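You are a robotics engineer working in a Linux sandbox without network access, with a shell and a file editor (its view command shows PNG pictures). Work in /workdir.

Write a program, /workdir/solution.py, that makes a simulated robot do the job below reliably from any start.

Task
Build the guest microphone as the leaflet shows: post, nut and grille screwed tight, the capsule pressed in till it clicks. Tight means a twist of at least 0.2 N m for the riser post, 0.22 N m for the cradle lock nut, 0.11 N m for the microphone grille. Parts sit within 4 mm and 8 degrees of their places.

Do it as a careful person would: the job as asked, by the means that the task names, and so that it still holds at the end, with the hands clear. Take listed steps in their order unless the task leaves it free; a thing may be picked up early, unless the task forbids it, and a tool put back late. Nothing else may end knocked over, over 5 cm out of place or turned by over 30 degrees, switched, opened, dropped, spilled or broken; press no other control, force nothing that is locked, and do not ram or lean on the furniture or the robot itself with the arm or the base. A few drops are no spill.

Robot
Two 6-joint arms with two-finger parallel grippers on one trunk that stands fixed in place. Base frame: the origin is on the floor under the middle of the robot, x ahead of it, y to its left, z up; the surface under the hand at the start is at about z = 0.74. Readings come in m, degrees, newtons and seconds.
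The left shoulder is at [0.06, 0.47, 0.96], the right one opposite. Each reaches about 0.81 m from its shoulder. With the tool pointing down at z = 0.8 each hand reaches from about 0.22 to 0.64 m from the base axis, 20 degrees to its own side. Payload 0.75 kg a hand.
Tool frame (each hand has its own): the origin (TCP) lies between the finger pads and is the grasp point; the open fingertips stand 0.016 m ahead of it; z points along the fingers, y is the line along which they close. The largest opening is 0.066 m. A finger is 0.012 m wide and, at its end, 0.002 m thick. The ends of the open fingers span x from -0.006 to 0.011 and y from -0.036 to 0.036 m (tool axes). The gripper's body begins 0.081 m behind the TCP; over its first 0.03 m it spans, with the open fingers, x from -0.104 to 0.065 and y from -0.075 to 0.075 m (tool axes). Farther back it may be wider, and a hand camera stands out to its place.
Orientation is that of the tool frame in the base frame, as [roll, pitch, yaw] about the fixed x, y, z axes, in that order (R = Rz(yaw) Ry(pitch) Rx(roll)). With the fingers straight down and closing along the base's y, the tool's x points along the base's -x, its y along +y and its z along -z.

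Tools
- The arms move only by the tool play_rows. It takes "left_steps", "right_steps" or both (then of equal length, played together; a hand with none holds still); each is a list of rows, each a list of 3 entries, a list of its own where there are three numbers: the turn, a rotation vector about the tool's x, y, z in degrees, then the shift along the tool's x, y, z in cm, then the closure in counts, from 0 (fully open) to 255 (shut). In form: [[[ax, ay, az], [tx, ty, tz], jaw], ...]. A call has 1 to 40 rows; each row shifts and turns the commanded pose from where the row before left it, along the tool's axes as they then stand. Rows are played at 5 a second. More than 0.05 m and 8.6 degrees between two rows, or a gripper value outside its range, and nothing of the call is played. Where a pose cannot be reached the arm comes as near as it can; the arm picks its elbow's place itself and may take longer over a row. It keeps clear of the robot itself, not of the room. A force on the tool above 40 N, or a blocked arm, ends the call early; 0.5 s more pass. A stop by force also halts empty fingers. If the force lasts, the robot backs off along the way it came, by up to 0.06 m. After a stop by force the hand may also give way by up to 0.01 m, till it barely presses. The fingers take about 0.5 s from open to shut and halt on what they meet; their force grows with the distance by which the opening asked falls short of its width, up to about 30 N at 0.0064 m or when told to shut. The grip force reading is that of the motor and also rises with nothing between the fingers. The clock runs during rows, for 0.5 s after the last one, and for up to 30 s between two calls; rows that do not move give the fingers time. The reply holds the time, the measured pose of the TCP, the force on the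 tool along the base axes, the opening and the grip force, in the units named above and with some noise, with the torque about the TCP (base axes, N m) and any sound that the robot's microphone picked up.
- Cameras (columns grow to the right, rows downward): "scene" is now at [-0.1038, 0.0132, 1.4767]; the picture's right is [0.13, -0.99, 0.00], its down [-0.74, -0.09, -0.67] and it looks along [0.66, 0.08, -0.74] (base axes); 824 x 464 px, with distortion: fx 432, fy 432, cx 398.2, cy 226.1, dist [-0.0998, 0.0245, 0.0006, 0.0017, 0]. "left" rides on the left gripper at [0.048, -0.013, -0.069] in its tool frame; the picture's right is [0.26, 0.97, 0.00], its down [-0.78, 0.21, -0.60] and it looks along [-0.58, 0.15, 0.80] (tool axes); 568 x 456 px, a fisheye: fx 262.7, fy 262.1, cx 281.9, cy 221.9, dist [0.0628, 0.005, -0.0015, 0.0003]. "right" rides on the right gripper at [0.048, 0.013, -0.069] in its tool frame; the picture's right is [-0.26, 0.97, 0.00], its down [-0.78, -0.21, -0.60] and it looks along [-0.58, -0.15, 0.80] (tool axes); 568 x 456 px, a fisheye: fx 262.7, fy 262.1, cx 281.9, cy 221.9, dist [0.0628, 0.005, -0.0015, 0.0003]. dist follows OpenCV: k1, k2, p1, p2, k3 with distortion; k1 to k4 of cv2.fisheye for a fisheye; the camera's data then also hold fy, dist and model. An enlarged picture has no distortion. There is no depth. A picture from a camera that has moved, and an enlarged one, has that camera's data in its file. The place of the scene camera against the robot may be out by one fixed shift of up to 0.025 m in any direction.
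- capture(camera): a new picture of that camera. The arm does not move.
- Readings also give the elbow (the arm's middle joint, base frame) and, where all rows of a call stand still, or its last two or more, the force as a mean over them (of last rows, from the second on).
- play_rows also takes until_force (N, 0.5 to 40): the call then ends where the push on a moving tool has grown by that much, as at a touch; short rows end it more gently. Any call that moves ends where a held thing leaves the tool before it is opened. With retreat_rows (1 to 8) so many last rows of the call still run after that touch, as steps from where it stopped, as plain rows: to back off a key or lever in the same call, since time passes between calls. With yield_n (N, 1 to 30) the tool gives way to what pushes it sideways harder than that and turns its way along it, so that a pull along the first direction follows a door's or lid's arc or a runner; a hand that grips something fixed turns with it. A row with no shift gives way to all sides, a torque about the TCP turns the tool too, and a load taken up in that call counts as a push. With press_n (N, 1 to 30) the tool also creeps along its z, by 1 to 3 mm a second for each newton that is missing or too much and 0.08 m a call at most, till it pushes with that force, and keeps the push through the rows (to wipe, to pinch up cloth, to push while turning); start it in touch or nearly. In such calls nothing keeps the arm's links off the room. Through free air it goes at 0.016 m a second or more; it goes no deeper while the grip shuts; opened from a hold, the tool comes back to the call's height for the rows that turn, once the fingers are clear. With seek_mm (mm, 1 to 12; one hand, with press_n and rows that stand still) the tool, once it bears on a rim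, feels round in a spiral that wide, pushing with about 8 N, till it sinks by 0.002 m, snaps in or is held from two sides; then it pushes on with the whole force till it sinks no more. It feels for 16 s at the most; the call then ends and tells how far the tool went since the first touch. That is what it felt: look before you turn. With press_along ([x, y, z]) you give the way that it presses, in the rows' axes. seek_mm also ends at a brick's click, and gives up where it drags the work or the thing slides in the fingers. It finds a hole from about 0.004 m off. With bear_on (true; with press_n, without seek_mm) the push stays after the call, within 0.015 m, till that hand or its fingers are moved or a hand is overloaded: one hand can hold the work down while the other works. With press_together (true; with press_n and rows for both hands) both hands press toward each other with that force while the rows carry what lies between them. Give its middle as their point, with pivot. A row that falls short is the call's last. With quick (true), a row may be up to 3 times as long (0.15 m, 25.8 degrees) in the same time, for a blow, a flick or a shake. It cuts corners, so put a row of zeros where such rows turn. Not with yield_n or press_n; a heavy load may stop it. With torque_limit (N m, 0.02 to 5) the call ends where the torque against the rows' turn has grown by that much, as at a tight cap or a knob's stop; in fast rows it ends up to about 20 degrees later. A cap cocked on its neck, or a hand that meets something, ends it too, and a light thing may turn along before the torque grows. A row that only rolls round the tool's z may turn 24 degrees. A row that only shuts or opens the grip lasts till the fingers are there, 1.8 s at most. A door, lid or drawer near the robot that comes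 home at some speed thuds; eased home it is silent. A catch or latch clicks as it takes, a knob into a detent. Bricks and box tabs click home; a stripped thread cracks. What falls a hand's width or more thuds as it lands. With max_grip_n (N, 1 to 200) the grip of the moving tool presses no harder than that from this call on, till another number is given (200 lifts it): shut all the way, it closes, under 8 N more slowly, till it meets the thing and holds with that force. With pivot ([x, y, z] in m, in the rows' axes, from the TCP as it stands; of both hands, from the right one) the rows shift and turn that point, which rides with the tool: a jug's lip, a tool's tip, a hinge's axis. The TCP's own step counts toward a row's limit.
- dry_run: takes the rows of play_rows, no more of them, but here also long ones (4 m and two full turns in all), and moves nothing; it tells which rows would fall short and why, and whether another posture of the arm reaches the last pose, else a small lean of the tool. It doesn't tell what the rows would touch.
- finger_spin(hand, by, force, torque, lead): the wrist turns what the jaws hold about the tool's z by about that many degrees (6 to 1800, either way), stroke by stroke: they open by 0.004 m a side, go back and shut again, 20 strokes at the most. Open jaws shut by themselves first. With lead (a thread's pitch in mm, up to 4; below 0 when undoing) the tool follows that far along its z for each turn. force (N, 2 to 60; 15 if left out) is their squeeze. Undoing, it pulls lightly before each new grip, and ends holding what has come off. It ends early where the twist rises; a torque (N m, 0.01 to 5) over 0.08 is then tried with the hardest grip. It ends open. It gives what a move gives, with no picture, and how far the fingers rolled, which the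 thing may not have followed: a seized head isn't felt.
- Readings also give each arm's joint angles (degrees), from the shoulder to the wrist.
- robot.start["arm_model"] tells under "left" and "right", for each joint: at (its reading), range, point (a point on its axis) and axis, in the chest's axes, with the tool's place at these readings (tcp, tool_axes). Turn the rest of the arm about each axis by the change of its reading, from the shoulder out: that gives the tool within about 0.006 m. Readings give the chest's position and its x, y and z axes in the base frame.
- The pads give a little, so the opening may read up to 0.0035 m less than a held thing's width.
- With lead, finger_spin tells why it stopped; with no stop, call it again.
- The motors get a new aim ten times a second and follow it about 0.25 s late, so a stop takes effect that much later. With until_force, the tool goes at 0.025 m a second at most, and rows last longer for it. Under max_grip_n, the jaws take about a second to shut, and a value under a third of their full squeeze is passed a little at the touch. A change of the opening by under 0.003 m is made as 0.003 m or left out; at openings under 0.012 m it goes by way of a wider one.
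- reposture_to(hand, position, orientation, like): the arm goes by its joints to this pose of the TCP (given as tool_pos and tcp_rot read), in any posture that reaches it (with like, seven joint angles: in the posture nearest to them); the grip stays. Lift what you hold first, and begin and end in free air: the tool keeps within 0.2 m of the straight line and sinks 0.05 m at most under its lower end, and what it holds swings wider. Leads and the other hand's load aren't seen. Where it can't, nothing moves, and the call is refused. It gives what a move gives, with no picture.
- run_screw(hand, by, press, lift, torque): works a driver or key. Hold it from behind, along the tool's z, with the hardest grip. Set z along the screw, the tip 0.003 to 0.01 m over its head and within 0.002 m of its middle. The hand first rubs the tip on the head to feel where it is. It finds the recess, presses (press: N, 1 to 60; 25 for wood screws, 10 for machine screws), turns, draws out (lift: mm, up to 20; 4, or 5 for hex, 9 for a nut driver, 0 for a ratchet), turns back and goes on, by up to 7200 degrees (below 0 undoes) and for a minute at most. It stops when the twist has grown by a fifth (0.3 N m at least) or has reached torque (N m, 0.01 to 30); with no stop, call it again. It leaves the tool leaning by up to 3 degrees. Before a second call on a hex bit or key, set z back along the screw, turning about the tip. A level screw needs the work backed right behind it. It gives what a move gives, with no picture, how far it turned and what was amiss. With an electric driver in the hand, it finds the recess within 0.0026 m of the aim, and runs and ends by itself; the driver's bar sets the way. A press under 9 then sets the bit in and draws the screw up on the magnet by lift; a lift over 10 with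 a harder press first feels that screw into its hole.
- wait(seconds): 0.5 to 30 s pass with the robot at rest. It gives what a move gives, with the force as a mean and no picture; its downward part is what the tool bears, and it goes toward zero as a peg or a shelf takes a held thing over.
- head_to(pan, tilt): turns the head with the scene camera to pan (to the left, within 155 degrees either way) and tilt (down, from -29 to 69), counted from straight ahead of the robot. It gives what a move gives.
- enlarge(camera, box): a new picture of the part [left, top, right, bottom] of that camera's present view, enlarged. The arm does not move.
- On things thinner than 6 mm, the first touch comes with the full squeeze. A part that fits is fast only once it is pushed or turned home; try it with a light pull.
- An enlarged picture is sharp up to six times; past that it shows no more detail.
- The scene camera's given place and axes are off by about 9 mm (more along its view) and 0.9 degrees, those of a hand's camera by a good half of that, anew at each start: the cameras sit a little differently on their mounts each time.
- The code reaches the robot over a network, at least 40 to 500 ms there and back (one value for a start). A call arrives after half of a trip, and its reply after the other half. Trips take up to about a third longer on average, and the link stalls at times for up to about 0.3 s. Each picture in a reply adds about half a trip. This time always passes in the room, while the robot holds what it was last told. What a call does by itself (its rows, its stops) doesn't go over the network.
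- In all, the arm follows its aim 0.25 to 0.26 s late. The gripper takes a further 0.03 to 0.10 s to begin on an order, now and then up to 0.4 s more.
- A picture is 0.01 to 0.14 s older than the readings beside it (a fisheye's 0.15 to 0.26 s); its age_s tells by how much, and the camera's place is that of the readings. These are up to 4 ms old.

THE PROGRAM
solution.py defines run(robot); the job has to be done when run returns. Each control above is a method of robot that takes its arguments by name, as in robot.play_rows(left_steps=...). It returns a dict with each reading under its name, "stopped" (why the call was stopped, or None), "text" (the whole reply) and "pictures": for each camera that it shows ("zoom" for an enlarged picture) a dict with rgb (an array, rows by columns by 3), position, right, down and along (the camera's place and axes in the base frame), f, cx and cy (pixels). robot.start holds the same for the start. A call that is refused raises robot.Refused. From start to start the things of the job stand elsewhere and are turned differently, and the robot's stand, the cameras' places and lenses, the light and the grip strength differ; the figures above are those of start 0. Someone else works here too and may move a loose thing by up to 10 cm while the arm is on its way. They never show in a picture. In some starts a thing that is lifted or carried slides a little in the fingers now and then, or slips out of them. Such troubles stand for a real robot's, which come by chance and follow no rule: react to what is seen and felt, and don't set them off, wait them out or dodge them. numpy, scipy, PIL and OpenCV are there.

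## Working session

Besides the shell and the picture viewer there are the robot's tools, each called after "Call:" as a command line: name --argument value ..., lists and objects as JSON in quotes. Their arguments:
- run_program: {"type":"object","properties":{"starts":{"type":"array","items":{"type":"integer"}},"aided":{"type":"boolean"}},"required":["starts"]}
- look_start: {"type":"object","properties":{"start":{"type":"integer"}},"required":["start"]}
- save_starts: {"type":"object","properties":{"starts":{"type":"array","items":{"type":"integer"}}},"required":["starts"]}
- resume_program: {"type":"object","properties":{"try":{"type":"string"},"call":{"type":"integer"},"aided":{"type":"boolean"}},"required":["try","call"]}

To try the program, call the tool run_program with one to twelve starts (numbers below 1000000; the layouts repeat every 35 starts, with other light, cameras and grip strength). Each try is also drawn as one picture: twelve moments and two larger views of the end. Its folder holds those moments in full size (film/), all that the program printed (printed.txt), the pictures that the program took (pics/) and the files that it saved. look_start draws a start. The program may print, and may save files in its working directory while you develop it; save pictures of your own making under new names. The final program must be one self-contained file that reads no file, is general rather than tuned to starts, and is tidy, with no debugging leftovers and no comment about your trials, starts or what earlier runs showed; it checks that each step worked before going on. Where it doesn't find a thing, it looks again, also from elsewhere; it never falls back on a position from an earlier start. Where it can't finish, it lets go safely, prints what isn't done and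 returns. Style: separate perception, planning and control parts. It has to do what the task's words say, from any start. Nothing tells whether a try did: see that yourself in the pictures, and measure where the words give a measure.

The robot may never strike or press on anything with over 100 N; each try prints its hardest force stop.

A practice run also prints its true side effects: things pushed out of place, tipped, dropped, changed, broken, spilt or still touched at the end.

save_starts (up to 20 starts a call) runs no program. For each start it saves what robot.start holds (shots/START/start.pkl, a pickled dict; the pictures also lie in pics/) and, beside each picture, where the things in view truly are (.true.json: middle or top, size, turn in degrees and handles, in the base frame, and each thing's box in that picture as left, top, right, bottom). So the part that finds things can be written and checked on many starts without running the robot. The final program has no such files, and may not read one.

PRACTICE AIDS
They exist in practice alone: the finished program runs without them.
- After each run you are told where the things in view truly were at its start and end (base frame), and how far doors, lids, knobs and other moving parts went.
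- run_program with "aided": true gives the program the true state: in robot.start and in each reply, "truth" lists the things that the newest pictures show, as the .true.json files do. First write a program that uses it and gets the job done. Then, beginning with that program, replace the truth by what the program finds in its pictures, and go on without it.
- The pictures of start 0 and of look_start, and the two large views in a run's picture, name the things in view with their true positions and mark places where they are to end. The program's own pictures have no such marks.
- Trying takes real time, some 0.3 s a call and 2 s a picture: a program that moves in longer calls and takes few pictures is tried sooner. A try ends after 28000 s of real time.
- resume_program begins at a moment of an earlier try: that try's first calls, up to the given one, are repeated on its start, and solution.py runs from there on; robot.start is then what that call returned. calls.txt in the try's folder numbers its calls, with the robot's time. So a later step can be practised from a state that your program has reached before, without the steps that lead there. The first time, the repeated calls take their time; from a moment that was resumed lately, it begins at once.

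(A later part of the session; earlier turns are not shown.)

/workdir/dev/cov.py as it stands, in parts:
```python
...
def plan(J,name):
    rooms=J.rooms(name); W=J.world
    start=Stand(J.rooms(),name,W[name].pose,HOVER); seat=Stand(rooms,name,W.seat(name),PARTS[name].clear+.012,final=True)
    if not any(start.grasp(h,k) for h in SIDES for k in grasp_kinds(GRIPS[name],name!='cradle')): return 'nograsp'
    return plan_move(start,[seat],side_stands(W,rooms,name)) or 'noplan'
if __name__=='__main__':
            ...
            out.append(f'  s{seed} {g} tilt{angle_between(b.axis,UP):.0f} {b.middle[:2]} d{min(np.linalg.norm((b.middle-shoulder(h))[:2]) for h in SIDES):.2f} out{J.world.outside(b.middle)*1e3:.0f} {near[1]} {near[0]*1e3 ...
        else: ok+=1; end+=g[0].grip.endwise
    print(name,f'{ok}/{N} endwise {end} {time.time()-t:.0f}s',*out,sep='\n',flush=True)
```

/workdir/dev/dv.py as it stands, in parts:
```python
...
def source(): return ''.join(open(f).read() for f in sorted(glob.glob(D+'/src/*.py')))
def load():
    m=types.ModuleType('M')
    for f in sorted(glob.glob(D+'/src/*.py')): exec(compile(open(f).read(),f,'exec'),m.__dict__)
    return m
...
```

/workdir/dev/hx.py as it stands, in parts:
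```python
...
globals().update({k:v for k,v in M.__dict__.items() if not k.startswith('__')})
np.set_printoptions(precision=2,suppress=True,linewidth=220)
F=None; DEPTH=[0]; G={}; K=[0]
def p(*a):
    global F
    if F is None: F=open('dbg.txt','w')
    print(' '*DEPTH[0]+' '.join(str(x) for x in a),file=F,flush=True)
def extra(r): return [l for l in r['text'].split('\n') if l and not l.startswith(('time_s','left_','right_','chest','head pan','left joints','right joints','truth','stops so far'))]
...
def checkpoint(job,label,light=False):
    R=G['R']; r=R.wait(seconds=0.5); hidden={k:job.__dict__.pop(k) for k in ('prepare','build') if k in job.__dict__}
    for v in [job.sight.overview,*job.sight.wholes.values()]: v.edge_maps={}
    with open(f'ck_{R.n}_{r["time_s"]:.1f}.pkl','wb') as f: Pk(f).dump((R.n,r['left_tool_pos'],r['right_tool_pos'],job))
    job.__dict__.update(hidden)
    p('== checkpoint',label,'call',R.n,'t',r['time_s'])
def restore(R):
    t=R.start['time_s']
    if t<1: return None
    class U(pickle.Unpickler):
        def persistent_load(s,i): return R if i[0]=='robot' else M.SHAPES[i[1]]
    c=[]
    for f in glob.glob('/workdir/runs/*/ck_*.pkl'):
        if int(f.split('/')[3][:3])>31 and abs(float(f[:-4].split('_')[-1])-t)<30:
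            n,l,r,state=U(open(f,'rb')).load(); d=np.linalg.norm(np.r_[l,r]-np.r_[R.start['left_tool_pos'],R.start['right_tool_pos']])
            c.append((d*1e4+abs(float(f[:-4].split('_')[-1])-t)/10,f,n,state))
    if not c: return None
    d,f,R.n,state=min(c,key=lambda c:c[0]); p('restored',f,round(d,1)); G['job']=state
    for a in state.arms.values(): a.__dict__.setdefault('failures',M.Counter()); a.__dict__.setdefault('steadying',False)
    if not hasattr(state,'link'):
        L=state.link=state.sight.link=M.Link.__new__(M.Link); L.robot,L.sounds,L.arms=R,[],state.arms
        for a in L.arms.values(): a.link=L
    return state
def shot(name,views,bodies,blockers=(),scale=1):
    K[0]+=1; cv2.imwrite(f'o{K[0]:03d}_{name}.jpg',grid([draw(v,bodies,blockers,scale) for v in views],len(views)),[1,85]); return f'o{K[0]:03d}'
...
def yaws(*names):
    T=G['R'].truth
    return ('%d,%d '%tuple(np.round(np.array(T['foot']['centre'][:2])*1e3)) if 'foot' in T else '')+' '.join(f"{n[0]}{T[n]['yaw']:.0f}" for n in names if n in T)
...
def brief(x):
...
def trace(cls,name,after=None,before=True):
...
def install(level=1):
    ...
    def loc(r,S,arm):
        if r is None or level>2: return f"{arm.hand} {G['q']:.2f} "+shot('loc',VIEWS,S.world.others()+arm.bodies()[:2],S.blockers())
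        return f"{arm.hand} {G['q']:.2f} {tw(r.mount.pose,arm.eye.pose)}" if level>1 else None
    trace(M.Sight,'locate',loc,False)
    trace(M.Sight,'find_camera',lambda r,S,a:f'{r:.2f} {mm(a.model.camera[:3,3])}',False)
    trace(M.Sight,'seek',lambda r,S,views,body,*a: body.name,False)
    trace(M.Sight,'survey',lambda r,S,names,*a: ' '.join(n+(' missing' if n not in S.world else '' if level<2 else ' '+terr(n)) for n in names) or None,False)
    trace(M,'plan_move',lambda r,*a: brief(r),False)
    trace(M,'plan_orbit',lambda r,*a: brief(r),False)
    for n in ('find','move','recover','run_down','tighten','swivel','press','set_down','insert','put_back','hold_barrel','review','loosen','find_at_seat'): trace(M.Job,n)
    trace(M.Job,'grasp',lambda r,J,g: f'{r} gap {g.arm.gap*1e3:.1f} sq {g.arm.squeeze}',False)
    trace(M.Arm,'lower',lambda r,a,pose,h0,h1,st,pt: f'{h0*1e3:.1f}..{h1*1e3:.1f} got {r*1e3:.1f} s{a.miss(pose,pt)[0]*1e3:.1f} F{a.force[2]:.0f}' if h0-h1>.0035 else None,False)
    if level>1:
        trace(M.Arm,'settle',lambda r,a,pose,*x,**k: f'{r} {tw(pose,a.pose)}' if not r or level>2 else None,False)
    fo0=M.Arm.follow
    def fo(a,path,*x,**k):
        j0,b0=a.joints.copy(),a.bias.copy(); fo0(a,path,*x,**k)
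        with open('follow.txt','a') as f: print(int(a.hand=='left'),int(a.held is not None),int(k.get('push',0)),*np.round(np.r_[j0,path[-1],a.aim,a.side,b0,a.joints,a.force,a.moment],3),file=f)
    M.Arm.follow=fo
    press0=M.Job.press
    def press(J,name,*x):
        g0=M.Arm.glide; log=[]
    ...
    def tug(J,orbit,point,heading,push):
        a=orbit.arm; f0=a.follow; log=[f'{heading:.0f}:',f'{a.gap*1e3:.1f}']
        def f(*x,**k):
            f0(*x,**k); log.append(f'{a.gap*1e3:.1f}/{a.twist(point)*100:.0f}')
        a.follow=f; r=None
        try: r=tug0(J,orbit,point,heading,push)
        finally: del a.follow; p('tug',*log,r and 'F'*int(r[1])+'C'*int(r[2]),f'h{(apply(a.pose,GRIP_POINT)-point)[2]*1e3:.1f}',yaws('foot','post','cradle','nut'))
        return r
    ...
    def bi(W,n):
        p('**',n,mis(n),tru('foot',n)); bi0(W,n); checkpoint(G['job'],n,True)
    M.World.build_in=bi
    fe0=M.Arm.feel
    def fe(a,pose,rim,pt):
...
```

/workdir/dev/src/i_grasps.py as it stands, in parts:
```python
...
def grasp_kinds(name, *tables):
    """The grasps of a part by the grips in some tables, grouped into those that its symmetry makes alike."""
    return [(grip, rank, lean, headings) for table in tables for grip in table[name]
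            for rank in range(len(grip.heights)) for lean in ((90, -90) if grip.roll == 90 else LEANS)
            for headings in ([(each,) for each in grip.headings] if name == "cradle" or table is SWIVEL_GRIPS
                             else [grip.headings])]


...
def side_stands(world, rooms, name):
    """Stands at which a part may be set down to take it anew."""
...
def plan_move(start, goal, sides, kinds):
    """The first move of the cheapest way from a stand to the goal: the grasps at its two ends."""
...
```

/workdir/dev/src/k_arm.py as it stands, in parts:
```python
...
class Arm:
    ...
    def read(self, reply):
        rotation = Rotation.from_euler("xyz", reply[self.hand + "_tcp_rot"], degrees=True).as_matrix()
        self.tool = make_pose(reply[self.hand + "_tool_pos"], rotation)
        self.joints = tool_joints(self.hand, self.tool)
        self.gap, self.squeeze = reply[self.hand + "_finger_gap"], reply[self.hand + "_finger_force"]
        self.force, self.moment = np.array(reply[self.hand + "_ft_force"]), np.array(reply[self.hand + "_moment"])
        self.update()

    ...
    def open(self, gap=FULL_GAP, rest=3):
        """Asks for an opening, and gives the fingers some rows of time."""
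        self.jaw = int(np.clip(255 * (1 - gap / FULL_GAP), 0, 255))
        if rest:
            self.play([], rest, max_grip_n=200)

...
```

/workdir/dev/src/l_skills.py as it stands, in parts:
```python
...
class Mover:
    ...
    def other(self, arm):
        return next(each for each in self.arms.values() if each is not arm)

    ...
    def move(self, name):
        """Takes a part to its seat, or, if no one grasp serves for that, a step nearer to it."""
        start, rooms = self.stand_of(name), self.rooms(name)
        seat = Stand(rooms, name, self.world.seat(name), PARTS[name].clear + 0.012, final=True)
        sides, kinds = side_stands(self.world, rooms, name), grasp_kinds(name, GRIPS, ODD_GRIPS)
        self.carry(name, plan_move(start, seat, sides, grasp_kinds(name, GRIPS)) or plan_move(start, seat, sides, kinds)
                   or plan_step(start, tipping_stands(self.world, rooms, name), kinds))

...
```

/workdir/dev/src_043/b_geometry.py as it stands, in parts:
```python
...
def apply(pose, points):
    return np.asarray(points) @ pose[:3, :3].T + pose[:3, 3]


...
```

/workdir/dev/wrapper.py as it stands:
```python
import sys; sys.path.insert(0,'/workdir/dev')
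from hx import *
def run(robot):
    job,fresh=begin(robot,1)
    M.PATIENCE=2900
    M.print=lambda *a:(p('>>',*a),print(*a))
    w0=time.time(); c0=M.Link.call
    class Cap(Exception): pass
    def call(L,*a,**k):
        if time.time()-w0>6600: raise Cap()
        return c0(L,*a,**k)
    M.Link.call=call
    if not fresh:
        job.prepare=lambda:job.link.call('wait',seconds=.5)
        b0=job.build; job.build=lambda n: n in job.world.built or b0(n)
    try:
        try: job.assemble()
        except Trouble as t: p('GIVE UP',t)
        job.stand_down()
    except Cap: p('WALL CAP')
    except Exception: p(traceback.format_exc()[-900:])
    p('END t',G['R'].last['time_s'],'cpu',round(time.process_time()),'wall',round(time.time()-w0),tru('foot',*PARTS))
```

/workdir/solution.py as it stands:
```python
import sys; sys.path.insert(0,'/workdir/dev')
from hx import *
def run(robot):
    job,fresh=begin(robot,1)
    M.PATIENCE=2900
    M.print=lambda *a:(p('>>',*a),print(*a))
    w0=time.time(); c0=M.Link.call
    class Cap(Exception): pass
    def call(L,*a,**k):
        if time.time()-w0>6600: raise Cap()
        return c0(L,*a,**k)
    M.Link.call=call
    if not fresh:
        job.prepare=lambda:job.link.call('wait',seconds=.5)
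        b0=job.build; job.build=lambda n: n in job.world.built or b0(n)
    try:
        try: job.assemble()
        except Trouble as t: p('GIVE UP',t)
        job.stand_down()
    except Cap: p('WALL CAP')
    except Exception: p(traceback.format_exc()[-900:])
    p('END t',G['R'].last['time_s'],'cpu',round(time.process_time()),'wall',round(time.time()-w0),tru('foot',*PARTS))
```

```bash
cd /workdir/dev; cat src/c_models.py; cat src/f_finder.py
```

```text
# =============================================================================
# Models: the parts, the work place and the robot
# =============================================================================

TABLE_Z, BOARD_Z, FOOT_Z = 0.74, 0.75, 0.772


def tube(bore, radius, height, chamfer, at=(0, 0)):
    return Lathe([(bore, height / 2, 0), (bore, 0, 1), (radius - chamfer, 0, 0), (radius, chamfer, 0),
                  (radius, height - chamfer, 0), (radius - chamfer, height, 0), (bore, height, 1),
                  (bore, height / 2, 0)], at)


def bored_block(half, height, bore):
    return (block((-half, half), (-half, half), (0, height)),
            Lathe([(bore + 1, height, 0), (bore, height, 1), (bore, height - 5, 0)]))


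SHAPES = {
    "board": Shape(block((-160, 160), (-400, 400), (-10, 0))),
    "foot": Shape(Lathe([(0, 0, 0), (72.5, 0, 0), (74.9, 2.5, 0), (74.9, 14.3, 0), (63.8, 21.1, 0.5), (0, 24, 0)]),
                  Lathe([(3.8, 23.8, 0), (3.8, 42.8, 0), (2.6, 44, 0), (0, 44, 0)])),
    "post socket": Shape(*bored_block(20.9, 16, 12)),
    "barrel socket": Shape(*bored_block(24.9, 30, 13.3)),
    "capsule socket": Shape(*bored_block(17.9, 16, 8.2)),
    "washer": Shape(tube(4.25, 16.85, 9, 0.5)),
    "post": Shape(Lathe([(0, 10, 0), (4.3, 10, 0), (4.3, 0, 1), (10.4, 0, 0), (11, 0.6, 0), (11, 55.4, 0),
                         (10.4, 56, 0), (3.7, 56, 1), (3.7, 80.2, 0), (2.9, 81, 0), (0, 81, 0)])),
    "cradle": Shape(tube(4.15, 11.85, 11, 0.3), tube(16.95, 22.4, 18, 0.3, (56, 0)),
                    Lathe([(0, 0, 0), (20, 0, 0), (20, 8.9, 1), (0, 8.9, 0)], (-50, 0)),
                    block((8, 37), (-6.8, 6.8), (0, 8.9)), block((-35, -8), (-6.8, 6.8), (0, 8.9))),
    "nut": Shape(Lathe([(4, 6, 0), (4, 0, 1), (7.5, 0, 0), (7.5, 4.5, 0), (12.7, 4.5, 0), (12.7, 13, 1), (4, 13, 1),
                        (4, 6, 0)])),
    "bush": Shape(Lathe([(12.8, 12, 0), (12.8, 0, 1), (14.8, 0, 0), (15.4, 0.6, 0), (15.4, 16, 0), (20.8, 16, 0),
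                         (21.4, 16.6, 0), (21.4, 24.4, 0), (20.8, 25, 0), (12.8, 25, 1), (12.8, 12, 0)])),
    "barrel": Shape(Lathe([(0, 0, 0), (11.1, 0, 0), (12.2, 1.1, 0), (12.2, 54, 0), (17.3, 54, 0), (18.35, 55, 0),
                           (18.35, 61, 0), (17.3, 62, 0), (15.85, 62, 0), (15.85, 107.2, 0), (14.7, 108.3, 0),
                           (12.8, 108.3, 1), (12.8, 118, 1), (7.4, 118, 1), (7.4, 108, 0), (0, 108, 0)])),
    "flag": Shape(*bored_block(24.9, 32, 16.6)),
    "ring": Shape(tube(16.35, 19.9, 11, 0.4)),
    "capsule": Shape(Lathe([(0, 0, 0), (6.7, 0, 0), (7.3, 0.6, 0), (7.3, 8.8, 0), (11.4, 8.8, 1), (11.4, 27.7, 0),
                            (10.1, 29, 0), (0, 29, 0)])),
    "grille": Shape(Lathe([(0, 8, 0), (13, 8, 0), (13, 0, 1), (20.7, 0, 0), (20.7, 11.3, 0), (20.5, 11.5, 0),
                           (20.5, 36, 0), (19, 41, 0), (14, 45.7, 0), (0, 47.3, 0)])),
    "windscreen": Shape(Lathe([(0, 30, 0), (21, 30, 0), (21, 0, 1), (26, 0, 0), (28.9, 2.9, 0), (28.9, 34.3, 0),
                               (26, 43, 0), (19, 48.4, 0), (0, 51.6, 0)])),
}

# The colours of the parts against that of the board: means and spreads of the
# logarithms of red to green, of blue to green and of green.
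RED, TEAL = ((0.6, 0.1, -0.7), (0.2, 0.2, 0.9)), ((-0.55, 0.2, -0.2), (0.25, 0.15, 1.0))
YELLOW, GOLD = ((0.05, -0.75, 0.1), (0.17, 0.35, 0.9)), ((0.12, -0.55, -0.1), (0.13, 0.3, 0.8))
DARK, BRIGHT = ((-0.07, 0.15, -0.8), (0.08, 0.1, 0.55)), ((-0.07, 0.13, 0.1), (0.08, 0.1, 0.7))
TINTS = {"foot": DARK, "flag": TEAL, "bush": RED, "washer": RED, "ring": YELLOW, "cradle": DARK, "barrel": DARK,
         "capsule": GOLD, "windscreen": DARK, "grille": BRIGHT, "nut": DARK, "post": BRIGHT}

# What is fixed to the board, and where it stands from the middle of the board's top (mm).
FIXTURES = {"board": (0, 0), "post socket": (70, 220), "barrel socket": (70, -220), "capsule socket": (-70, -330)}


class Part:
    """How a part is built in.

    Its seat is at a place on its base, and rim is the radius and the height of
    the face on which it may be pressed. Above the seat, it hangs clear of all
    else from the height clear on, fits closely below the height guide, and a
    thread or a catch holds it up at the height stop. A part that does not stay
    round between the fingers is let slide in.
    """

    def __init__(self, base, place, rim, clear, guide=None, stop=0, slides=False):
        self.base, self.place, self.rim, self.slides = base, np.array(place) * MM, np.array(rim) * MM, slides
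        self.clear, self.guide, self.stop = clear * MM, (guide or clear) * MM, stop * MM


# The parts in the order of the leaflet.
PARTS = {
    "washer": Part("foot", (0, 0, 23.5), (11, 9), 20.5),
    "post": Part("foot", (0, 0, 32.5), (8, 56), 11.5, stop=5.5),
    "cradle": Part("post", (0, 0, 56), (9, 11), 25),
    "nut": Part("post", (0, 0, 67), (9, 13), 14, stop=8),
    "bush": Part("cradle", (56, 0, 2), (17, 25), 16, slides=True),
    "barrel": Part("bush", (0, 0, -29), (10, 118), 54),
    "flag": Part("barrel", (0, 0, 62), (22, 32), 56, 46.3),
    "ring": Part("barrel", (0, 0, 94), (18.5, 11), 24, 14.3),
    "capsule": Part("barrel", (0, 0, 109.2), (0, 29), 8.8, stop=1.6),
    "grille": Part("barrel", (0, 0, 108.3), (0, 47), 29.9, 9.7, stop=3.3),
    "windscreen": Part("grille", (0, 0, 11.6), (12, 49.5), 36, 28, slides=True),
}
PITCH = 1.25 * MM
CRADLE_YAW = -90.0

# The parts whose turn about their axis matters, with the angle after which they look the same.
PERIODS = {"cradle": 360, "flag": 90}
REVERSIBLE = ("washer", "flag", "ring")

# The hand frame has the tool's axes, with x = 0 in the middle of the fingertips.
HAND_IN_TOOL = np.array([3.1 * MM, 0, 0.7 * MM, 0, 0.3, 0])
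FULL_GAP = 0.066


class Fingertip(Hull):
    """The wedge of a finger. Only the edges that start at its tip are real."""

    def __init__(self, corners):
        super().__init__(corners)
        real = (self.ends[:, :, 2] > 0).any(axis=1)
        self.ends, self.sides = self.ends[real], self.sides[real]


def finger(side):
    wedge = [(5, 0.1, 15.5), (5, 1, 15.5), (-5, 0.1, 15), (-5, 1, 15), (16, 5.8, -40), (16, 24.9, -38),
             (-29.1, 6.7, -56), (-25, 24, -38)]
    root = [(x, y, z) for y in (8.5, 25)
            for x, z in ((14, -39), (22, -46), (25.5, -57), (22, -82), (-33, -82), (-33, -56))]
    return Shape(Fingertip(np.array(wedge) * [1, side, 1]), Hull(np.array(root) * [1, side, 1], 0))


FINGERS = {side: finger(side) for side in (1, -1)}


def palm(side):
    """The rail, the motor, the camera on its stalk and the housing opposite it."""
    rail = [(x, y * flip, z) for x, y in ((-32, 77), (20, 77), (30, 15)) for flip in (1, -1) for z in (-82, -106)]
    housing = [(x, y, z) for y in (-24, 24)
               for x, z in ((-30, -108), (-74, -100), (-116, -116), (-106, -148), (-30, -146))]
    camera = [(x, y - 13 * side, z) for y in (-12, 12) for x, z in ((25, -92), (36, -76), (52, -63), (65, -78), (54, -92))]
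    return Shape(Hull(rail, 0), block((-32, 24), (-22, 22), (-225, -106), 0), Hull(housing, 0), Hull(camera, 0))


SIDES = {"left": 1, "right": -1}
PALMS = {hand: palm(side) for hand, side in SIDES.items()}
FOREARM = Shape(block((-45, 35), (-32, 32), (-110, 30), 0), block((-22, 22), (-22, 22), (-330, -110), 0))

UPPER_ARM, FOREARM_LENGTH, HAND_LENGTH = np.hypot(0.3, 0.06), 0.3, 0.1997
ELBOW_OFFSET = np.degrees(np.arctan2(0.06, 0.3))
JOINT_LOW = np.array([-170, -100, 20, -165, 13, -165.0])
JOINT_HIGH = np.array([170, 71, 165, 165, 103, 165.0])
STEADY_ELBOW = 45
AIM_LOW, AIM_HIGH = JOINT_LOW - 2, JOINT_HIGH + [2, -1.1, 2, 2, 2, 2]


def shoulder(hand):
    return np.array([0.06, 0.47 * SIDES[hand], 0.96])


def links(hand, joints):
    """The poses of the forearm (at the wrist) and of the tool for the six joint angles."""
    waist, lift, elbow, roll, pitch, spin = joints
    forearm = rot_z(waist) @ rot_y(lift + elbow)
    wrist = shoulder(hand) + rot_z(waist) @ rot_y(lift + ELBOW_OFFSET)[:, 2] * UPPER_ARM + forearm[:, 2] * FOREARM_LENGTH
    forearm = forearm @ rot_z(roll)
    tool = forearm @ rot_y(pitch) @ rot_z(spin)
    return make_pose(wrist, forearm), make_pose(wrist + tool[:, 2] * HAND_LENGTH, tool)


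def tool_pose(hand, joints):
    return links(hand, joints)[1]


def tool_joints(hand, pose):
    """The joint angles for a tool pose. Out of reach, the elbow comes out straight."""
    wrist = pose[:3, 3] - pose[:3, 2] * HAND_LENGTH - shoulder(hand)
    cosine = (wrist @ wrist - UPPER_ARM ** 2 - FOREARM_LENGTH ** 2) / (2 * UPPER_ARM * FOREARM_LENGTH)
    bend = np.arccos(min(max(cosine, -1), 1))
    lift = np.degrees(np.arctan2(np.hypot(wrist[0], wrist[1]), wrist[2]) - np.arctan2(
        FOREARM_LENGTH * np.sin(bend), UPPER_ARM + FOREARM_LENGTH * np.cos(bend))) - ELBOW_OFFSET
    waist, elbow = azimuth(wrist), np.degrees(bend) + ELBOW_OFFSET
    rest = (rot_z(waist) @ rot_y(lift + elbow)).T @ pose[:3, :3]
    return np.array([waist, lift, elbow, azimuth(rest[:, 2]), angle_between(rest[:, 2], UP),
                     azimuth([-rest[2, 0], rest[2, 1]])])


def joint_margin(joints):
    return np.minimum(joints - JOINT_LOW, JOINT_HIGH - joints).min()


def awkwardness(stops):
    """The cost of working through some postures: near a joint's limit, or so stretched that the hand is unsteady."""
    return 6 / (min(map(joint_margin, stops)) + 2) + max(STEADY_ELBOW - stops[0][2], 0) / 12


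def leaning(place, heading, lean, roll=0.0):
    """A hand pose whose fingers lean from straight down toward a heading."""
    return make_pose(place, rot_z(heading) @ rot_y(180 - lean) @ rot_z(roll))


def finger_bodies(pose, gap, carrier=None):
    return [Body("finger", shape, pose @ make_pose([0, side * gap / 2, 0]), carrier) for side, shape in FINGERS.items()]


class World:
    """What stands where. A part that is built in rides on its base, and so all of them on the foot."""

    def __init__(self, board_place):
        self.bodies = {name: Body(name, SHAPES[name], make_pose(board_place + np.r_[at, 0] * MM))
                       for name, at in FIXTURES.items()}
        self.built, self.misses = [], []

    def __getitem__(self, name):
        return self.bodies[name]

    def __contains__(self, name):
        return name in self.bodies

    def put(self, name, pose):
        self.bodies[name] = Body(name, SHAPES[name], pose)

    def forget(self, name):
        if name not in self.built:
            self.bodies.pop(name, None)

    def others(self, *names):
        return [body for name, body in self.bodies.items() if name not in names]

    def loose(self):
        """The names of the parts that are known and not yet built in."""
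        return [name for name in PARTS if name in self and name not in self.built]

    def outside(self, points):
        """How far each point lies beyond the edge of the board."""
        board = self["board"]
        return (abs(points - board.place) - board.shape.high)[..., :2].max(axis=-1)

    def edge(self):
        """Points all round the edge of the board's top."""
        corners = self["board"].place + self["board"].shape.high * [[1, 1, 0], [-1, 1, 0], [-1, -1, 0], [1, -1, 0]]
        return np.vstack([np.linspace(corners[k - 1], corners[k], 100) for k in range(4)])

    def ground(self, points, margin=0.0):
        """The height of the board or the table under each point."""
        return np.where(self.outside(points) < margin, BOARD_Z, TABLE_Z)

    def over_foot(self, points):
        return np.linalg.norm((points - self["foot"].place)[..., :2], axis=-1) < 0.066 if "foot" in self else False

    def likelihood(self, body):
        """How readily a loose part is believed to lie as it does: upright, on the board and in no other thing.

        Places where it has been missed before count for less.
        """
        cloud = apply(body.pose, body.shape.cloud)
        if any((other.shape.distance(apply(inverse(other.pose), cloud)) < -3 * MM).mean() > 0.15
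               for other in self.others("board", body.name)):
            return 0.0
        odd = 0.03 * (body.axis[2] < 0.999) + 0.05 * (body.axis[2] < -0.2)
        missed = sum(name == body.name and np.linalg.norm(place - body.middle) < 0.03 for name, place in self.misses)
        return 0.85 ** missed * (1 - odd) / (1 + (max(self.outside(body.middle), 0) / 0.16) ** 2)

    def seat(self, name):
        """The pose in which a part belongs."""
        base = self[PARTS[name].base]
        yaw = azimuth(self["cradle"].pose[:, 0]) if name == "flag" else CRADLE_YAW
        return make_pose(apply(base.pose, PARTS[name].place), rot_between(UP, base.axis) @ rot_z(yaw))

    def foreseen(self, name):
        """The world as it will be when a part's turn has come."""
        world = copy.copy(self)
        world.bodies = dict(self.bodies)
        for earlier in itertools.takewhile(name.__ne__, PARTS):
            world.put(earlier, world.seat(earlier))
        return world

    def on_seat(self, name, height=0.0):
        """The pose of a part at a height right above its seat, turned about its axis as it is."""
        seat = self.seat(name)
        return seat @ make_pose(height * UP, rot_z(azimuth((inverse(seat) @ self[name].pose)[:, 0])))

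    def misfit(self, name):
        """How a part lies against its seat: sideways, in height, in tilt and in its turn about the axis."""
        local = inverse(self.seat(name)) @ self[name].pose
        middle = apply(local, SHAPES[name].middle * UP)
        turn = wrap(azimuth(local[:, 0]), PERIODS[name]) if name in PERIODS else 0.0
        return np.hypot(middle[0], middle[1]), local[2, 3], angle_between(local[:3, 2], UP), turn

    def engaged(self, name):
        """Whether a part is far enough on the way to its seat to be guided; at a thread or a catch, also straight."""
        sideways, height, tilt, _ = self.misfit(name)
        part = PARTS[name]
        return sideways < 4 * MM and tilt < (7 if part.stop else 28) and height < part.guide - 2.5 * MM

    def sunken(self, name):
        """Whether a part is thought to stand below its seat, where it cannot be."""
        return PARTS[name].base in self and self.misfit(name)[0] < 8 * MM and self.misfit(name)[1] < -3 * MM

    def seated(self, name):
        sideways, height, tilt, _ = self.misfit(name)
        return sideways < 3 * MM and tilt < 4.5 and abs(height) < 2 * MM

    def nominal(self, body):
        """The offset of a body if it sat exactly on its seat, turned as it is. Only built-in parts have one of their own."""
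        if body.name not in self.built:
            return body.offset
        return make_pose(PARTS[body.name].place, rot_z(azimuth(body.offset[:, 0])))

    def turns(self, body, offset):
        """An offset of a body and, if it is built in and can swivel, the same at other turns."""
        period = PERIODS.get(body.name, 1) if body.name in self.built else 1
        return [offset @ make_pose(rotation=rot_z(angle)) for angle in np.arange(0, period, 22.5)]

    def build_in(self, name):
        self[name].ride(self[PARTS[name].base])
        self.built.append(name)
        self[name].offset = self.nominal(self[name])

    def play(self):
        """The spreads of the things in the microphone that can shift or turn without a hand on them."""
        play = {"foot": spread([2, 2, 0.01], 0.001), "cradle": spread(0.05, [0.2, 0.2, 2]),
                "bush": spread([0.6, 0.6, 0.1], 0.1), "barrel": spread([0.8, 0.8, 0.2], [0.8, 0.8, 0.01]),
                "flag": spread([0.3, 0.3, 0.1], [0.1, 0.1, 2])}
        return {self[name]: play[name] for name in play if name in self.built or name == "foot" and name in self}


FIRM, TIGHT, SNUG, LIGHT, GENTLE = 34, 28, 14, 9, 2.5


class Grip:
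    """Where the fingers may take a part: on the line through x (mm) along its axis, at some heights (mm).

    The first height is the best. headings are the ways that the hand may face
    about that line, by default all. roll turns it about its fingers, which at 90
    degrees close along the axis. A makeshift grip only serves to move the part.
    A soft part is pinched by so many millimetres, or held with a small force.
    """

    def __init__(self, width, heights, x=0, headings=range(0, 360, 10), roll=0, makeshift=False, pinch=0, force=FIRM):
        self.width, self.heights, self.x = width * MM, np.array(heights) * MM, x * MM
        self.headings, self.roll, self.makeshift = headings, roll, makeshift or roll != 0
        self.pinch, self.force, self.soft = pinch * MM, force, pinch > 0 or force < LIGHT

    def fits(self, gap):
        """Whether fingers that have closed to a gap can be holding the part."""
        least = 0.55 * self.width if self.soft or self.makeshift else self.width - 4.5 * MM
        return least < gap < self.width + 2.5 * MM


GRIPS = {
    "washer": [Grip(33.7, (7, 9, 11), pinch=4)],
    "post": [Grip(22, (38, 46, 30)), Grip(22, (20, 9), makeshift=True), Grip(7.4, (66,), makeshift=True)],
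    "cradle": [Grip(23.7, (8, 10.5), 0, (0, 180, 15, -15, 165, -165))],
    "nut": [Grip(25.4, (10, 12)), Grip(25.4, (5.5,), makeshift=True)],
    "bush": [Grip(42.8, (21.5,), pinch=5), Grip(30.8, (8,), makeshift=True, pinch=5)],
    "barrel": [Grip(31.7, (88, 98, 76))],
    "flag": [Grip(49.8, (18, 25), 0, (0, 90, 180, 270))],
    "ring": [Grip(39.8, (8, 10.5))],
    "capsule": [Grip(22.8, (21, 24)), Grip(22.8, (14,), makeshift=True)],
    "grille": [Grip(41, (22, 30))],
    "windscreen": [Grip(57.8, (22, 29), force=GENTLE)],
}
# The grips of last resort, for a part that lies awkwardly: endwise, askew or off its middle.
ODD_GRIPS = {
    "washer": [Grip(9, (4.5,), roll=90, force=LIGHT)],
    "post": [Grip(31, (28,), roll=roll) for roll in (30, -30)],
    "cradle": [Grip(width, (height,), x, range(0, 360, 30), makeshift=True)
               for width, height, x in ((44.8, 12, 56), (40, 6, -50))],
    "nut": [Grip(13, (6.5,), roll=90)],
    "bush": [Grip(25, (12.5,), roll=90, force=GENTLE)],
    "barrel": [Grip(24.4, (35,), makeshift=True), *(Grip(42, (80,), roll=roll) for roll in (30, -30))],
    "flag": [Grip(32, (16,), roll=90),
             *(Grip(58, (18, 27), 0, range(skew, 360, 90), makeshift=True) for skew in (22, 68))],
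    "ring": [Grip(11, (5.5,), roll=90)],
    "capsule": [Grip(29, (14.5,), roll=90), *(Grip(32, (19,), roll=roll) for roll in (30, -30))],
    "grille": [Grip(47, (23.5,), roll=90), *(Grip(53, (22,), roll=roll) for roll in (30, -30))],
    "windscreen": [Grip(51, (25.5,), roll=90, force=GENTLE), Grip(57.8, (33,), makeshift=True, force=GENTLE)],
}
# The grips by which a part that is built in is swivelled about its axis.
SWIVEL_GRIPS = {"cradle": [Grip(44.8, (12,), 56), Grip(40, (6,), -50)], "flag": GRIPS["flag"]}
# The grips by which a threaded part is run down, and by which it is tightened: on its flats, where it has any.
SPIN_GRIPS = {"post": Grip(22, (38,)), "nut": Grip(25.4, (11.5,)), "grille": Grip(41, (22,))}
TIGHT_GRIPS = {"post": Grip(21.5, (9,)), "nut": Grip(24.5, (11,)), "grille": Grip(41, (22,))}
TAIL_GRIP = Grip(24.4, (8,))
GRIP_POINT = np.array([0, 0, 10 * MM])


@cache
def resting_poses(name):
    """The poses in which a part rests on the plane z = 0, the upright one first."""
    shape = SHAPES[name]
    section = np.unique(shape.corners[:, 1:].round(5), axis=0)
    hull, poses = ConvexHull(section), []
    for (first, last), (y, z, offset) in zip(hull.simplices, hull.equations):
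        along = (section[[first, last]] - shape.middle[1:]) @ [-z, y]
        if y > -1e-6 and along.min() < -MM < MM < along.max() and np.ptp(along) > 5.5 * MM:
            tip = rot_y(angle_between([0, y, z], -UP)) @ rot_z(-90 if y > 1e-6 else 0)
            middle = tip @ shape.middle
            poses.append(make_pose([-middle[0], -middle[1], -offset], tip))
    return sorted((pose for pose in poses if pose[2, 2] > -0.99 or name not in REVERSIBLE), key=lambda pose: -pose[2, 2])


# =============================================================================
# Perception: finding a part that may lie anywhere
# =============================================================================

def tint_match(view, name, tone):
    """How well colours of the picture suit a part, from 0 to 1."""
    mean, deviation = TINTS[name]
    red, green, blue = np.moveaxis(np.log(tone) - view.board_tone, -1, 0)
    return np.exp(-0.5 * (((np.stack([red - green, blue - green, green], -1) - mean) / deviation) ** 2).sum(axis=-1))


def belief(views, body, blockers):
    """How well the edges and the colours of the pictures bear out a part at its pose, from 0 to 1."""
    matches = [np.zeros(1)]
    for view in views:
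        eye, points = view.mount.place, apply(body.pose, body.shape.cloud)
        points = points[view.shows(view.project(points))]
        for other in filter(view.may_show, blockers):
            if other is not body:
                points = points[other.depth(eye, points - eye) > 1]
        if len(points):
            matches.append(tint_match(view, body.name, view.sample(view.tone, view.project(points)[None])[0]))
    return quality(views, [body], blockers) * min(1, np.concatenate(matches).mean() / 0.22)


def leads(view, world, known, name, count):
    """Pixels with scores, about which edges in a part's colour run both ways and nothing known explains them."""
    cell = 4
    open_ = cv2.dilate(tint_match(view, name, view.tone[::cell, ::cell]), np.ones((3, 3)))
    unknown = np.ones_like(open_)
    for body in filter(view.may_show, known):
        for solid in body.shape.solids if body.name not in ("board", "foot") else ():
            hull = cv2.convexHull((view.project(apply(body.pose, solid.corners())) / cell).round().astype(np.int32))
            cv2.fillConvexPoly(unknown, hull, 0.7 if body.name in FIXTURES else 0.3)
    for pixel in Outline(view, known, [], cell).pixels:
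        cv2.circle(unknown, (pixel / cell).round().astype(int).tolist(), 1, 0, -1)
    open_ *= unknown
    pixels = cell * np.indices(open_.shape)[::-1].reshape(2, -1).T
    places = view.on_plane(pixels, BOARD_Z + 0.02)
    outside = world.outside(places).clip(0)
    size = 0.55 * SHAPES[name].radius / np.median(view.pixel_size(places))
    edges = np.array([cv2.GaussianBlur(way[1:-1, 1:-1] * open_, (0, 0), size / cell) for way in view.edge_map(cell)])
    scores = np.sqrt(edges[:4] * edges[4:]).mean(axis=0).ravel() / (1 + (outside / 0.06) ** 2)
    scores *= (scores > 0.004) & (outside < 0.25)
    return [(scores[k], pixels[k]) for k in best_apart(scores, pixels, 2.2 * size, count)]


def guesses(view, name, pixel, rest):
    """The likeliest poses, with scores, of a part that rests in a certain way about a pixel."""
    shape = SHAPES[name]
    size = float(view.pixel_size(view.on_plane(pixel, BOARD_Z))[0])
    cell = int(np.clip(2.5 * MM / size, 3, 7))
    twists = twist_grid(*((axis, shape.radius + 2 * MM, 0.8 * cell * size) for axis in (0, 1)))
    period = PERIODS.get(name, 0) if abs(rest[2, 2]) > 0.99 else 360
    height = apply(rest, shape.middle)[2]
    place, found = view.on_plane(pixel, BOARD_Z + height)[0] - height * UP, []
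    for yaw in np.linspace(0, period, int(np.radians(period) * shape.radius / (8 * MM)) + 1, endpoint=False):
        body = Body(name, shape, make_pose(place, rot_z(yaw)) @ rest)
        scores = Outline(view, [body], [], 2 * cell).scan(body, twists, cell)
        found.append((scores.max(), nudged(body.pose, twists[scores.argmax()])))
    return sorted(found, key=lambda guess: -guess[0])


def rest_on_ground(world, body, eye):
    """Slides a part along the line of sight till it bears on the table, the board or the foot."""
    ray, cloud = body.middle - eye, apply(body.pose, body.shape.cloud)
    for level in (TABLE_Z, BOARD_Z, FOOT_Z):
        shift = ray * (level - apply(body.pose, body.shape.corners)[:, 2].min()) / min(ray[2], -1e-3)
        ground = np.where(world.over_foot(cloud + shift), FOOT_Z, world.ground(cloud + shift, -3 * MM))
        if (ground - (cloud + shift)[:, 2]).max() < 4 * MM:
            break
    body.pose = shifted(body.pose, shift)


def match_part(view, world, known, name, pixel, tries):
    """The belief in a part that is placed where it best explains the picture about a pixel, and its pose."""
    by_rest = [guesses(view, name, pixel, rest) for rest in resting_poses(name)]
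    options = sorted(itertools.chain(*by_rest), key=lambda guess: -guess[0])
    blockers, results = [body for body in known if body.name != "board"], []
    flat, any_way = spread([4, 4, 0.1], [0.1, 0.1, 6]), spread([5, 5, 0.5], [15, 15, 6])
    for (_, pose), deviation in [*((guess, flat) for guess in options[:tries]), (by_rest[0][0], flat),
                                 (by_rest[0][0], any_way), (options[0], any_way)]:
        body = Body(name, SHAPES[name], pose)
        rest_on_ground(world, body, view.mount.place)
        if deviation is flat or abs(world.outside(body.middle)) < body.shape.radius:
            search([view], [body], blockers, body, deviation, 1 if deviation is flat else 3, 1500)
            rest_on_ground(world, body, view.mount.place)
            fit([view], [body], blockers, {body: deviation / 3}, MM)
            share = view.shows(view.project(apply(body.pose, body.shape.corners))).mean() * world.likelihood(body)
            results.append((share * belief([view], body, blockers), body.pose))
    return max(results, key=lambda result: result[0])


def find_part(views, world, known, name, tries=6):
    """The belief in the likeliest pose of a part in any of the views, and that pose."""
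    best = 0.0, None
    options = [(score, view, pixel) for view in views for score, pixel in leads(view, world, known, name, tries)]
    for _, view, pixel in sorted(options, key=lambda option: -option[0])[:tries]:
        best = max(best, match_part(view, world, known, name, pixel, 3), key=lambda result: result[0])
        if best[0] > 0.7:
            break
    return best
```

```bash
cd /workdir/dev; sleep 100; cat m1.txt m2.txt
```

```text
== 0 sim 1723 calls 792 cpu 64
  washer:l-35/35c1.3 >l-35/35c1.4 | post:l-65/21c1.0 >l-65/65c0.5 orbl35/100e59 orbr40/60e56 | cradle:l-35/35c1.1 >l-35/35c1.0 | nut:l-20/20c1.1 >l-20/20c0.9 orbl35/100e57 swl60/60c0.9 orbl35/60e70 swl65/65c0.9 orbr35/60e46 swr30/30c1.0 orbl35/60e70 | bush:l-55/55c0.9 >l-55/55c1.1 | barrel:r-70/70c0.9 >r-70/70c0.5 | flag:r30/30c1.1 >r30/30c0.7 | ring:r-30/30c1.1 >r-30/30c1.5 | capsule:r80/10c0.9 >r80/80c0.8 | grille:r-55/55c0.9 >r-55/55c0.5 orbl50/90e48 orbl40/70e46 | orbl35/60e59 swr35/35c1.0 windscreen:l-50/50c1.2 >l-50/50c0.5 
 
== 3 sim 1707 calls 786 cpu 71
  washer:l-10/10c1.3 >l-10/10c1.3 | post:l75/15c0.9 >l75/75c0.5 orbl35/75e51 orbl50/45e43 | cradle:l-5/5c1.3 >l-5/5c0.9 | nut:l-15/15c1.1 >l-15/15c0.9 orbl35/100e71 swl60/60c0.9 orbl35/60e82 swl65/65c0.9 orbr50/60e45 swl20/20c1.0 orbl35/60e82 | bush:l50/50c0.9 >l50/50c1.1 | barrel:l-70/70c0.9 >l-70/70c0.4 | flag:l60/54c2.8 >l60/60c0.5 | ring:r-55/33c1.1 >r-55/55c1.5 | capsule:r-40/50c1.7 >r-40/40c0.9 | grille:r55/55c1.0 >r55/55c0.5 orbl40/100e51 orbl35/70e58 | orbl35/60e66 swl35/35c1.0 windscreen:l55/55c1.2 >l55/55c0.5 
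 
```

```bash
cd /workdir; grep -h "^ *END" runs/043_*/dbg.txt | cut -c1-50; grep -h "^ *END" runs/042_*/dbg.txt | cut -c1-50; cat dev/m1.txt dev/m2.txt | cut -c1-700; ls -la --time-style=full-iso runs/043_start1 | head -20; ls -la --time-style=full-iso dev/e3.py; nproc
```

```text
END t 2347.1 cpu 261 wall 4398 foot:[505 -13 772]y
END t 2964.3 cpu 273 wall 5399 foot:[496 -16 772]y
END t 1936.8 cpu 235 wall 3077 foot:[450  38 772]y
END t 2214.0 cpu 145 wall 4023 foot:[553  38 772]y
END t 1970.7 cpu 162 wall 3590 foot:[552  36 772]y
END t 2166.0 cpu 169 wall 4018 foot:[506 -13 772]y
END t 1881.3 cpu 191 wall 3544 foot:[453  38 772]y
END t 2935.9 cpu 429 wall 4929 foot:[452  36 772]y
END t 2224.7 cpu 150 wall 4131 foot:[505 -13 772]y
END t 2538.2 cpu 169 wall 4551 foot:[498 -11 772]y
END t 2334.7 cpu 261 wall 4505 foot:[499 -16 772]y
END t 2904.4 cpu 480 wall 5146 foot:[498  33 772]y
END t 2503.7 cpu 106 foot:[497  44 772]y-94t0 wash
END t 891.8 cpu 108 foot:[529  30 772]y-85t0 washe
END t 1967.3 cpu 102 foot:[504 -13 772]y-90t0 wash
END t 2514.6 cpu 116 foot:[500 -20 772]y-93t0 wash
END t 2280.2 cpu 122 foot:[503  87 772]y-90t0 wash
END t 7248.3 cpu 218 foot:[278 214 772]y-146t0 was
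END t 2292.4 cpu 112 foot:[452 -11 772]y-91t0 wash
== 0 sim 1723 calls 792 cpu 64
  washer:l-35/35c1.3 >l-35/35c1.4 | post:l-65/21c1.0 >l-65/65c0.5 orbl35/100e59 orbr40/60e56 | cradle:l-35/35c1.1 >l-35/35c1.0 | nut:l-20/20c1.1 >l-20/20c0.9 orbl35/100e57 swl60/60c0.9 orbl35/60e70 swl65/65c0.9 orbr35/60e46 swr30/30c1.0 orbl35/60e70 | bush:l-55/55c0.9 >l-55/55c1.1 | barrel:r-70/70c0.9 >r-70/70c0.5 | flag:r30/30c1.1 >r30/30c0.7 | ring:r-30/30c1.1 >r-30/30c1.5 | capsule:r80/10c0.9 >r80/80c0.8 | grille:r-55/55c0.9 >r-55/55c0.5 orbl50/90e48 orbl40/70e46 | orbl35/60e59 swr35/35c1.0 windscreen:l-50/50c1.2 >l-50/50c0.5 
 
== 3 sim 1707 calls 786 cpu 71
  washer:l-10/10c1.3 >l-10/10c1.3 | post:l75/15c0.9 >l75/75c0.5 orbl35/75e51 orbl50/45e43 | cradle:l-5/5c1.3 >l-5/5c0.9 | nut:l-15/15c1.1 >l-15/15c0.9 orbl35/100e71 swl60/60c0.9 orbl35/60e82 swl65/65c0.9 orbr50/60e45 swl20/20c1.0 orbl35/60e82 | bush:l50/50c0.9 >l50/50c1.1 | barrel:l-70/70c0.9 >l-70/70c0.4 | flag:l60/54c2.8 >l60/60c0.5 | ring:r-55/33c1.1 >r-55/55c1.5 | capsule:r-40/50c1.7 >r-40/40c0.9 | grille:r55/55c1.0 >r55/55c0.5 orbl40/100e51 orbl35/70e58 | orbl35/60e66 swl35/35c1.0 windscreen:l55/55c1.2 >l55/55c0.5 
 
total 155840
drwxr-xr-x  4 agent agent     4096 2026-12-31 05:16:50.918516144 +0000 .
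drwxr-xr-x 78 agent agent     4096 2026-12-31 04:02:51.002328876 +0000 ..
-rw-r--r--  1 agent agent    29168 1970-01-01 00:00:00.000000000 +0000 calls.txt
-rw-r--r--  1 agent agent 13549382 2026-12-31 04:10:50.666349108 +0000 ck_107_210.8.pkl
-rw-r--r--  1 agent agent 13614004 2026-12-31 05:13:39.502508071 +0000 ck_1232_2236.7.pkl
-rw-r--r--  1 agent agent 13613945 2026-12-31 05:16:08.770514367 +0000 ck_1306_2339.7.pkl
-rw-r--r--  1 agent agent 13583129 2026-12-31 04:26:26.366388574 +0000 ck_406_729.0.pkl
-rw-r--r--  1 agent agent 13587459 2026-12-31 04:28:03.650392677 +0000 ck_456_811.1.pkl
-rw-r--r--  1 agent agent 13602128 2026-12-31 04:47:10.458441048 +0000 ck_783_1469.8.pkl
-rw-r--r--  1 agent agent 13605068 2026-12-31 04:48:41.702444896 +0000 ck_831_1538.0.pkl
-rw-r--r--  1 agent agent 13609471 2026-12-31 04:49:54.462447965 +0000 ck_864_1588.6.pkl
-rw-r--r--  1 agent agent 13613874 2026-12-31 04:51:43.610452569 +0000 ck_909_1664.5.pkl
-rw-r--r--  1 agent agent 13613888 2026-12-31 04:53:29.422457032 +0000 ck_944_1739.0.pkl
-rw-r--r--  1 agent agent 13613917 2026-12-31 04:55:24.614461890 +0000 ck_997_1820.8.pkl
-rw-r--r--  1 agent agent    19786 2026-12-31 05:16:13.314514558 +0000 dbg.txt
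drwxr-xr-x  2 agent agent     4096 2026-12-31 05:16:50.762516138 +0000 film
-rw-r--r--  1 agent agent  1374386 1970-01-01 00:00:00.000000000 +0000 film.png
-rw-r--r--  1 agent agent   239440 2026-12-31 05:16:13.314514558 +0000 follow.txt
-rw-r--r--  1 agent agent    45284 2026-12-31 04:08:54.247869667 +0000 o001_washer.jpg
-rw-r--r-- 1 agent agent 24390 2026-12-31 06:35:02.178714014 +0000 dev/e3.py
2
```

```bash
cd /workdir; cat dev/dv.py | head -40; for d in runs/043_start*; do echo $d $(stat -c %y $(ls -tr $d/ck_* | head -1) | cut -c12-19) $(stat -c %y $d/dbg.txt | cut -c12-19); done; cat dev/m1.txt dev/m2.txt | grep -c Traceback; grep -h == dev/m1.txt dev/m2.txt
```

```text
import types,glob,os,pickle,numpy as np,cv2
D=os.path.dirname(os.path.abspath(__file__))
def source(): return ''.join(open(f).read() for f in sorted(glob.glob(D+'/src/*.py')))
def load():
    m=types.ModuleType('M')
    for f in sorted(glob.glob(D+'/src/*.py')): exec(compile(open(f).read(),f,'exec'),m.__dict__)
    return m
M=load()
SHORT={'red damping washer':'washer','grey shock cradle':'cradle','red cradle bush':'bush','microphone barrel':'barrel','teal station flag':'flag','yellow marker ring':'ring','foam windscreen':'windscreen','riser post':'post','cradle lock nut':'nut','microphone capsule':'capsule','microphone grille':'grille','beige parts board':'board','cast microphone foot':'foot'}
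def draw(view,bodies,blockers=(),scale=1,spacing=5):
    im=cv2.resize(view.rgb[:,:,::-1].copy(),None,fx=scale,fy=scale,interpolation=cv2.INTER_CUBIC)
    o=M.Outline(view,list(bodies),list(blockers),spacing); s=o.support()
    for p,q in zip(o.pixels,s):
        cv2.circle(im,tuple(int(round(v)) for v in ((p+.5)*scale-.5)*8),8,(0,int(255*q),int(255*(1-q))) if q>.3 else (255,0,255),-1,cv2.LINE_AA,3)
    return im
def grid(l,n,name=None,f=1):
    h=max(i.shape[0] for i in l); w=max(i.shape[1] for i in l)
    l=[np.pad(i,((0,h-i.shape[0]),(0,w-i.shape[1]),(0,0))) for i in l]
    l=l+[l[0]*0]*(-len(l)%n); g=np.vstack([np.hstack(l[i:i+n]) for i in range(0,len(l),n)])
    if f!=1: g=cv2.resize(g,None,fx=f,fy=f,interpolation=cv2.INTER_AREA)
    if name: cv2.imwrite(D+'/v/'+name+'.png',g)
    return g
def truth0(s):
    import json; T={}
    for c in ['left','right','scene']:
        for t in json.load(open(f'{D}/../shots/{s}/pics/000_{c}.true.json'))['things']:
            if t['name'] in SHORT: T[SHORT[t['name']]]=t
    return T
runs/043_start1 04:10:50 05:16:13
runs/043_start10 04:11:06 05:32:27
runs/043_start11 04:09:12 04:53:44
runs/043_start12 04:09:31 05:09:56
runs/043_start14 04:09:10 05:02:18
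runs/043_start19 04:08:15 05:09:07
runs/043_start2 04:08:20 05:01:14
runs/043_start4 04:12:13 05:24:37
runs/043_start5 04:09:38 05:11:01
runs/043_start6 04:11:06 05:18:44
runs/043_start8 04:10:02 05:17:57
runs/043_start9 04:11:23 05:27:56
0
== 0 sim 1723 calls 792 cpu 64
== 4 sim 1740 calls 804 cpu 78
== 3 sim 1707 calls 786 cpu 71
== 13 sim 1547 calls 717 cpu 62
```

```bash
cd /workdir/dev; export OPENBLAS_NUM_THREADS=1; df -h /workdir | tail -1
cat > mk.py <<'E'
"""python mk.py [log]: writes solution.py, tidy or with the logging harness appended"""
import sys,re,dv
src=dv.source()
if sys.argv[1:]:
    d=open('dv.py').read(); h=open('hx.py').read(); w=open('wrapper.py').read()
    src+='''

# ---- logging ----
import sys,os,glob,pickle,time,traceback,functools
class _M:
    def __getattr__(s,k):
        try: return globals()[k]
        except KeyError: raise AttributeError(k)
    def __setattr__(s,k,v): globals()[k]=v
M=sys.modules['M']=_M(); print0=print
for _c in list(globals().values()):
    if isinstance(_c,type) and _c.__module__==globals().get('__name__','builtins'): _c.__module__='M'
'''+d[d.index('SHORT='):d.index('def truth0')].replace("    if name: cv2.imwrite(D+'/v/'+name+'.png',g)\n",'')
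    h=h[h.index('np.set_printoptions'):]
    h=h[:h.index('def restore')]+'def restore(R): return None\n'+h[h.index('def shot'):]
    src+=h.replace('flush=True)','flush=True)').replace("print(' '*DEPTH","print0(' '*DEPTH").replace('as f: print(','as f: print0(')+w[w.index('def run'):].replace('print(*a))','print0(*a))')
open('/workdir/solution.py','w').write(src)
E
python - <<'E'
import re
h=open('hx.py').read()
h=h.replace("r=R.wait(seconds=0.5); hidden","r=R.last; hidden")
h=h.replace("'loosen','find_at_seat')","'loosen','find_at_seat','set_aside','make_room')")
h=h.replace("    trace(M,'plan_orbit'","    trace(M,'plan_step',lambda r,*a: brief(r),False)\n    trace(M.Job,'hold_foot',lambda r,J,o,pt: f'{J.other(o.arm).steadying} F{J.other(o.arm).force} '+yaws('foot'),False)\n    trace(M,'plan_orbit'")
h=h.replace("f'h{(apply(a.pose,GRIP_POINT)-point)[2]*1e3:.1f}',","f'h{(apply(a.pose,GRIP_POINT)-point)[2]*1e3:.1f} o{J.other(a).force[2]:.0f}',")
h=h.replace("        with open('follow.txt','a') as f: print(","        if level>1:\n          with open('follow.txt','a') as f: print(")
h=h.replace("bi0(W,n); checkpoint(G['job'],n,True)","bi0(W,n)\n        try: checkpoint(G['job'],n,True)\n        except Exception as e: p('no checkpoint',repr(e))")
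open('hx.py','w').write(h)
w=open('wrapper.py').read().replace('>6600','>5200')
open('wrapper.py','w').write(w)
import dv,ast
a={n.name for n in ast.parse(dv.source()).body if hasattr(n,'name')}|set(dv.M.__dict__)
b={n.name for n in ast.parse(h).body if hasattr(n,'name')}|{'draw','grid','SHORT','F','G','K','DEPTH','VIEWS'}
print('collisions',a&b)
E
python mk.py log; cd /tmp; rm -rf tt; mkdir tt; cd tt; cat > t.py <<'E'
import pickle,sys,importlib.util,numpy as np
sp=importlib.util.spec_from_file_location('solution','/workdir/solution.py'); m=importlib.util.module_from_spec(sp); sp.loader.exec_module(m)
S=pickle.load(open('/workdir/shots/0/start.pkl','rb'))
class R:
    class Refused(Exception): pass
    start=S; n=0
    def __getattr__(s,k):
        def f(**a):
            s.n+=1
            if k=='enlarge': raise s.Refused('x')
            return dict(S,stopped=None,text='')
        return f
m.run(R()); j=m.G['job']; m.checkpoint(j,'x')
E
python t.py; cat dbg.txt; ls -la; cp -r /workdir/dev/src /workdir/dev/src_044
```

```text
/dev/vda        252G  7.3G   74G   9% /
collisions set()
GIVE UP enlarge was refused: x
END t 0.0 cpu 2 wall 2 
== checkpoint x call 7 t 0.0
total 5628
drwxr-xr-x 2 agent agent    4096 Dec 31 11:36 .
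drwxrwxrwt 6 root  root     4096 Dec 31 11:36 ..
-rw-r--r-- 1 agent agent 5746100 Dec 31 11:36 ck_7_0.0.pkl
-rw-r--r-- 1 agent agent      84 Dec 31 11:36 dbg.txt
-rw-r--r-- 1 agent agent     529 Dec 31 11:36 t.py
```

```bash
cd /workdir/dev; export OPENBLAS_NUM_THREADS=1; python - <<'E'
s=open('cov.py').read()
s=s.replace("grasp_kinds(GRIPS[name],name!='cradle')","grasp_kinds(name,GRIPS,ODD_GRIPS)")
s=s.replace("    return plan_move(start,[seat],side_stands(W,rooms,name)) or 'noplan'","    out=[]; J.carry=lambda n,g:out.append(g); J.move(name)\n    return out[0] or 'noplan'")
s=s.replace("g[0].grip.endwise","g[0].grip in ODD_GRIPS[name]")
open('cov.py','w').write(s)
E
timeout 100 python cov.py 3 bush && (nohup nice -n 19 timeout 5000 python cov.py 30 bush cradle capsule windscreen grille barrel post nut flag ring washer > cov1.txt 2>&1 &)
```

```text
bush
3/3 endwise 0 13s
```

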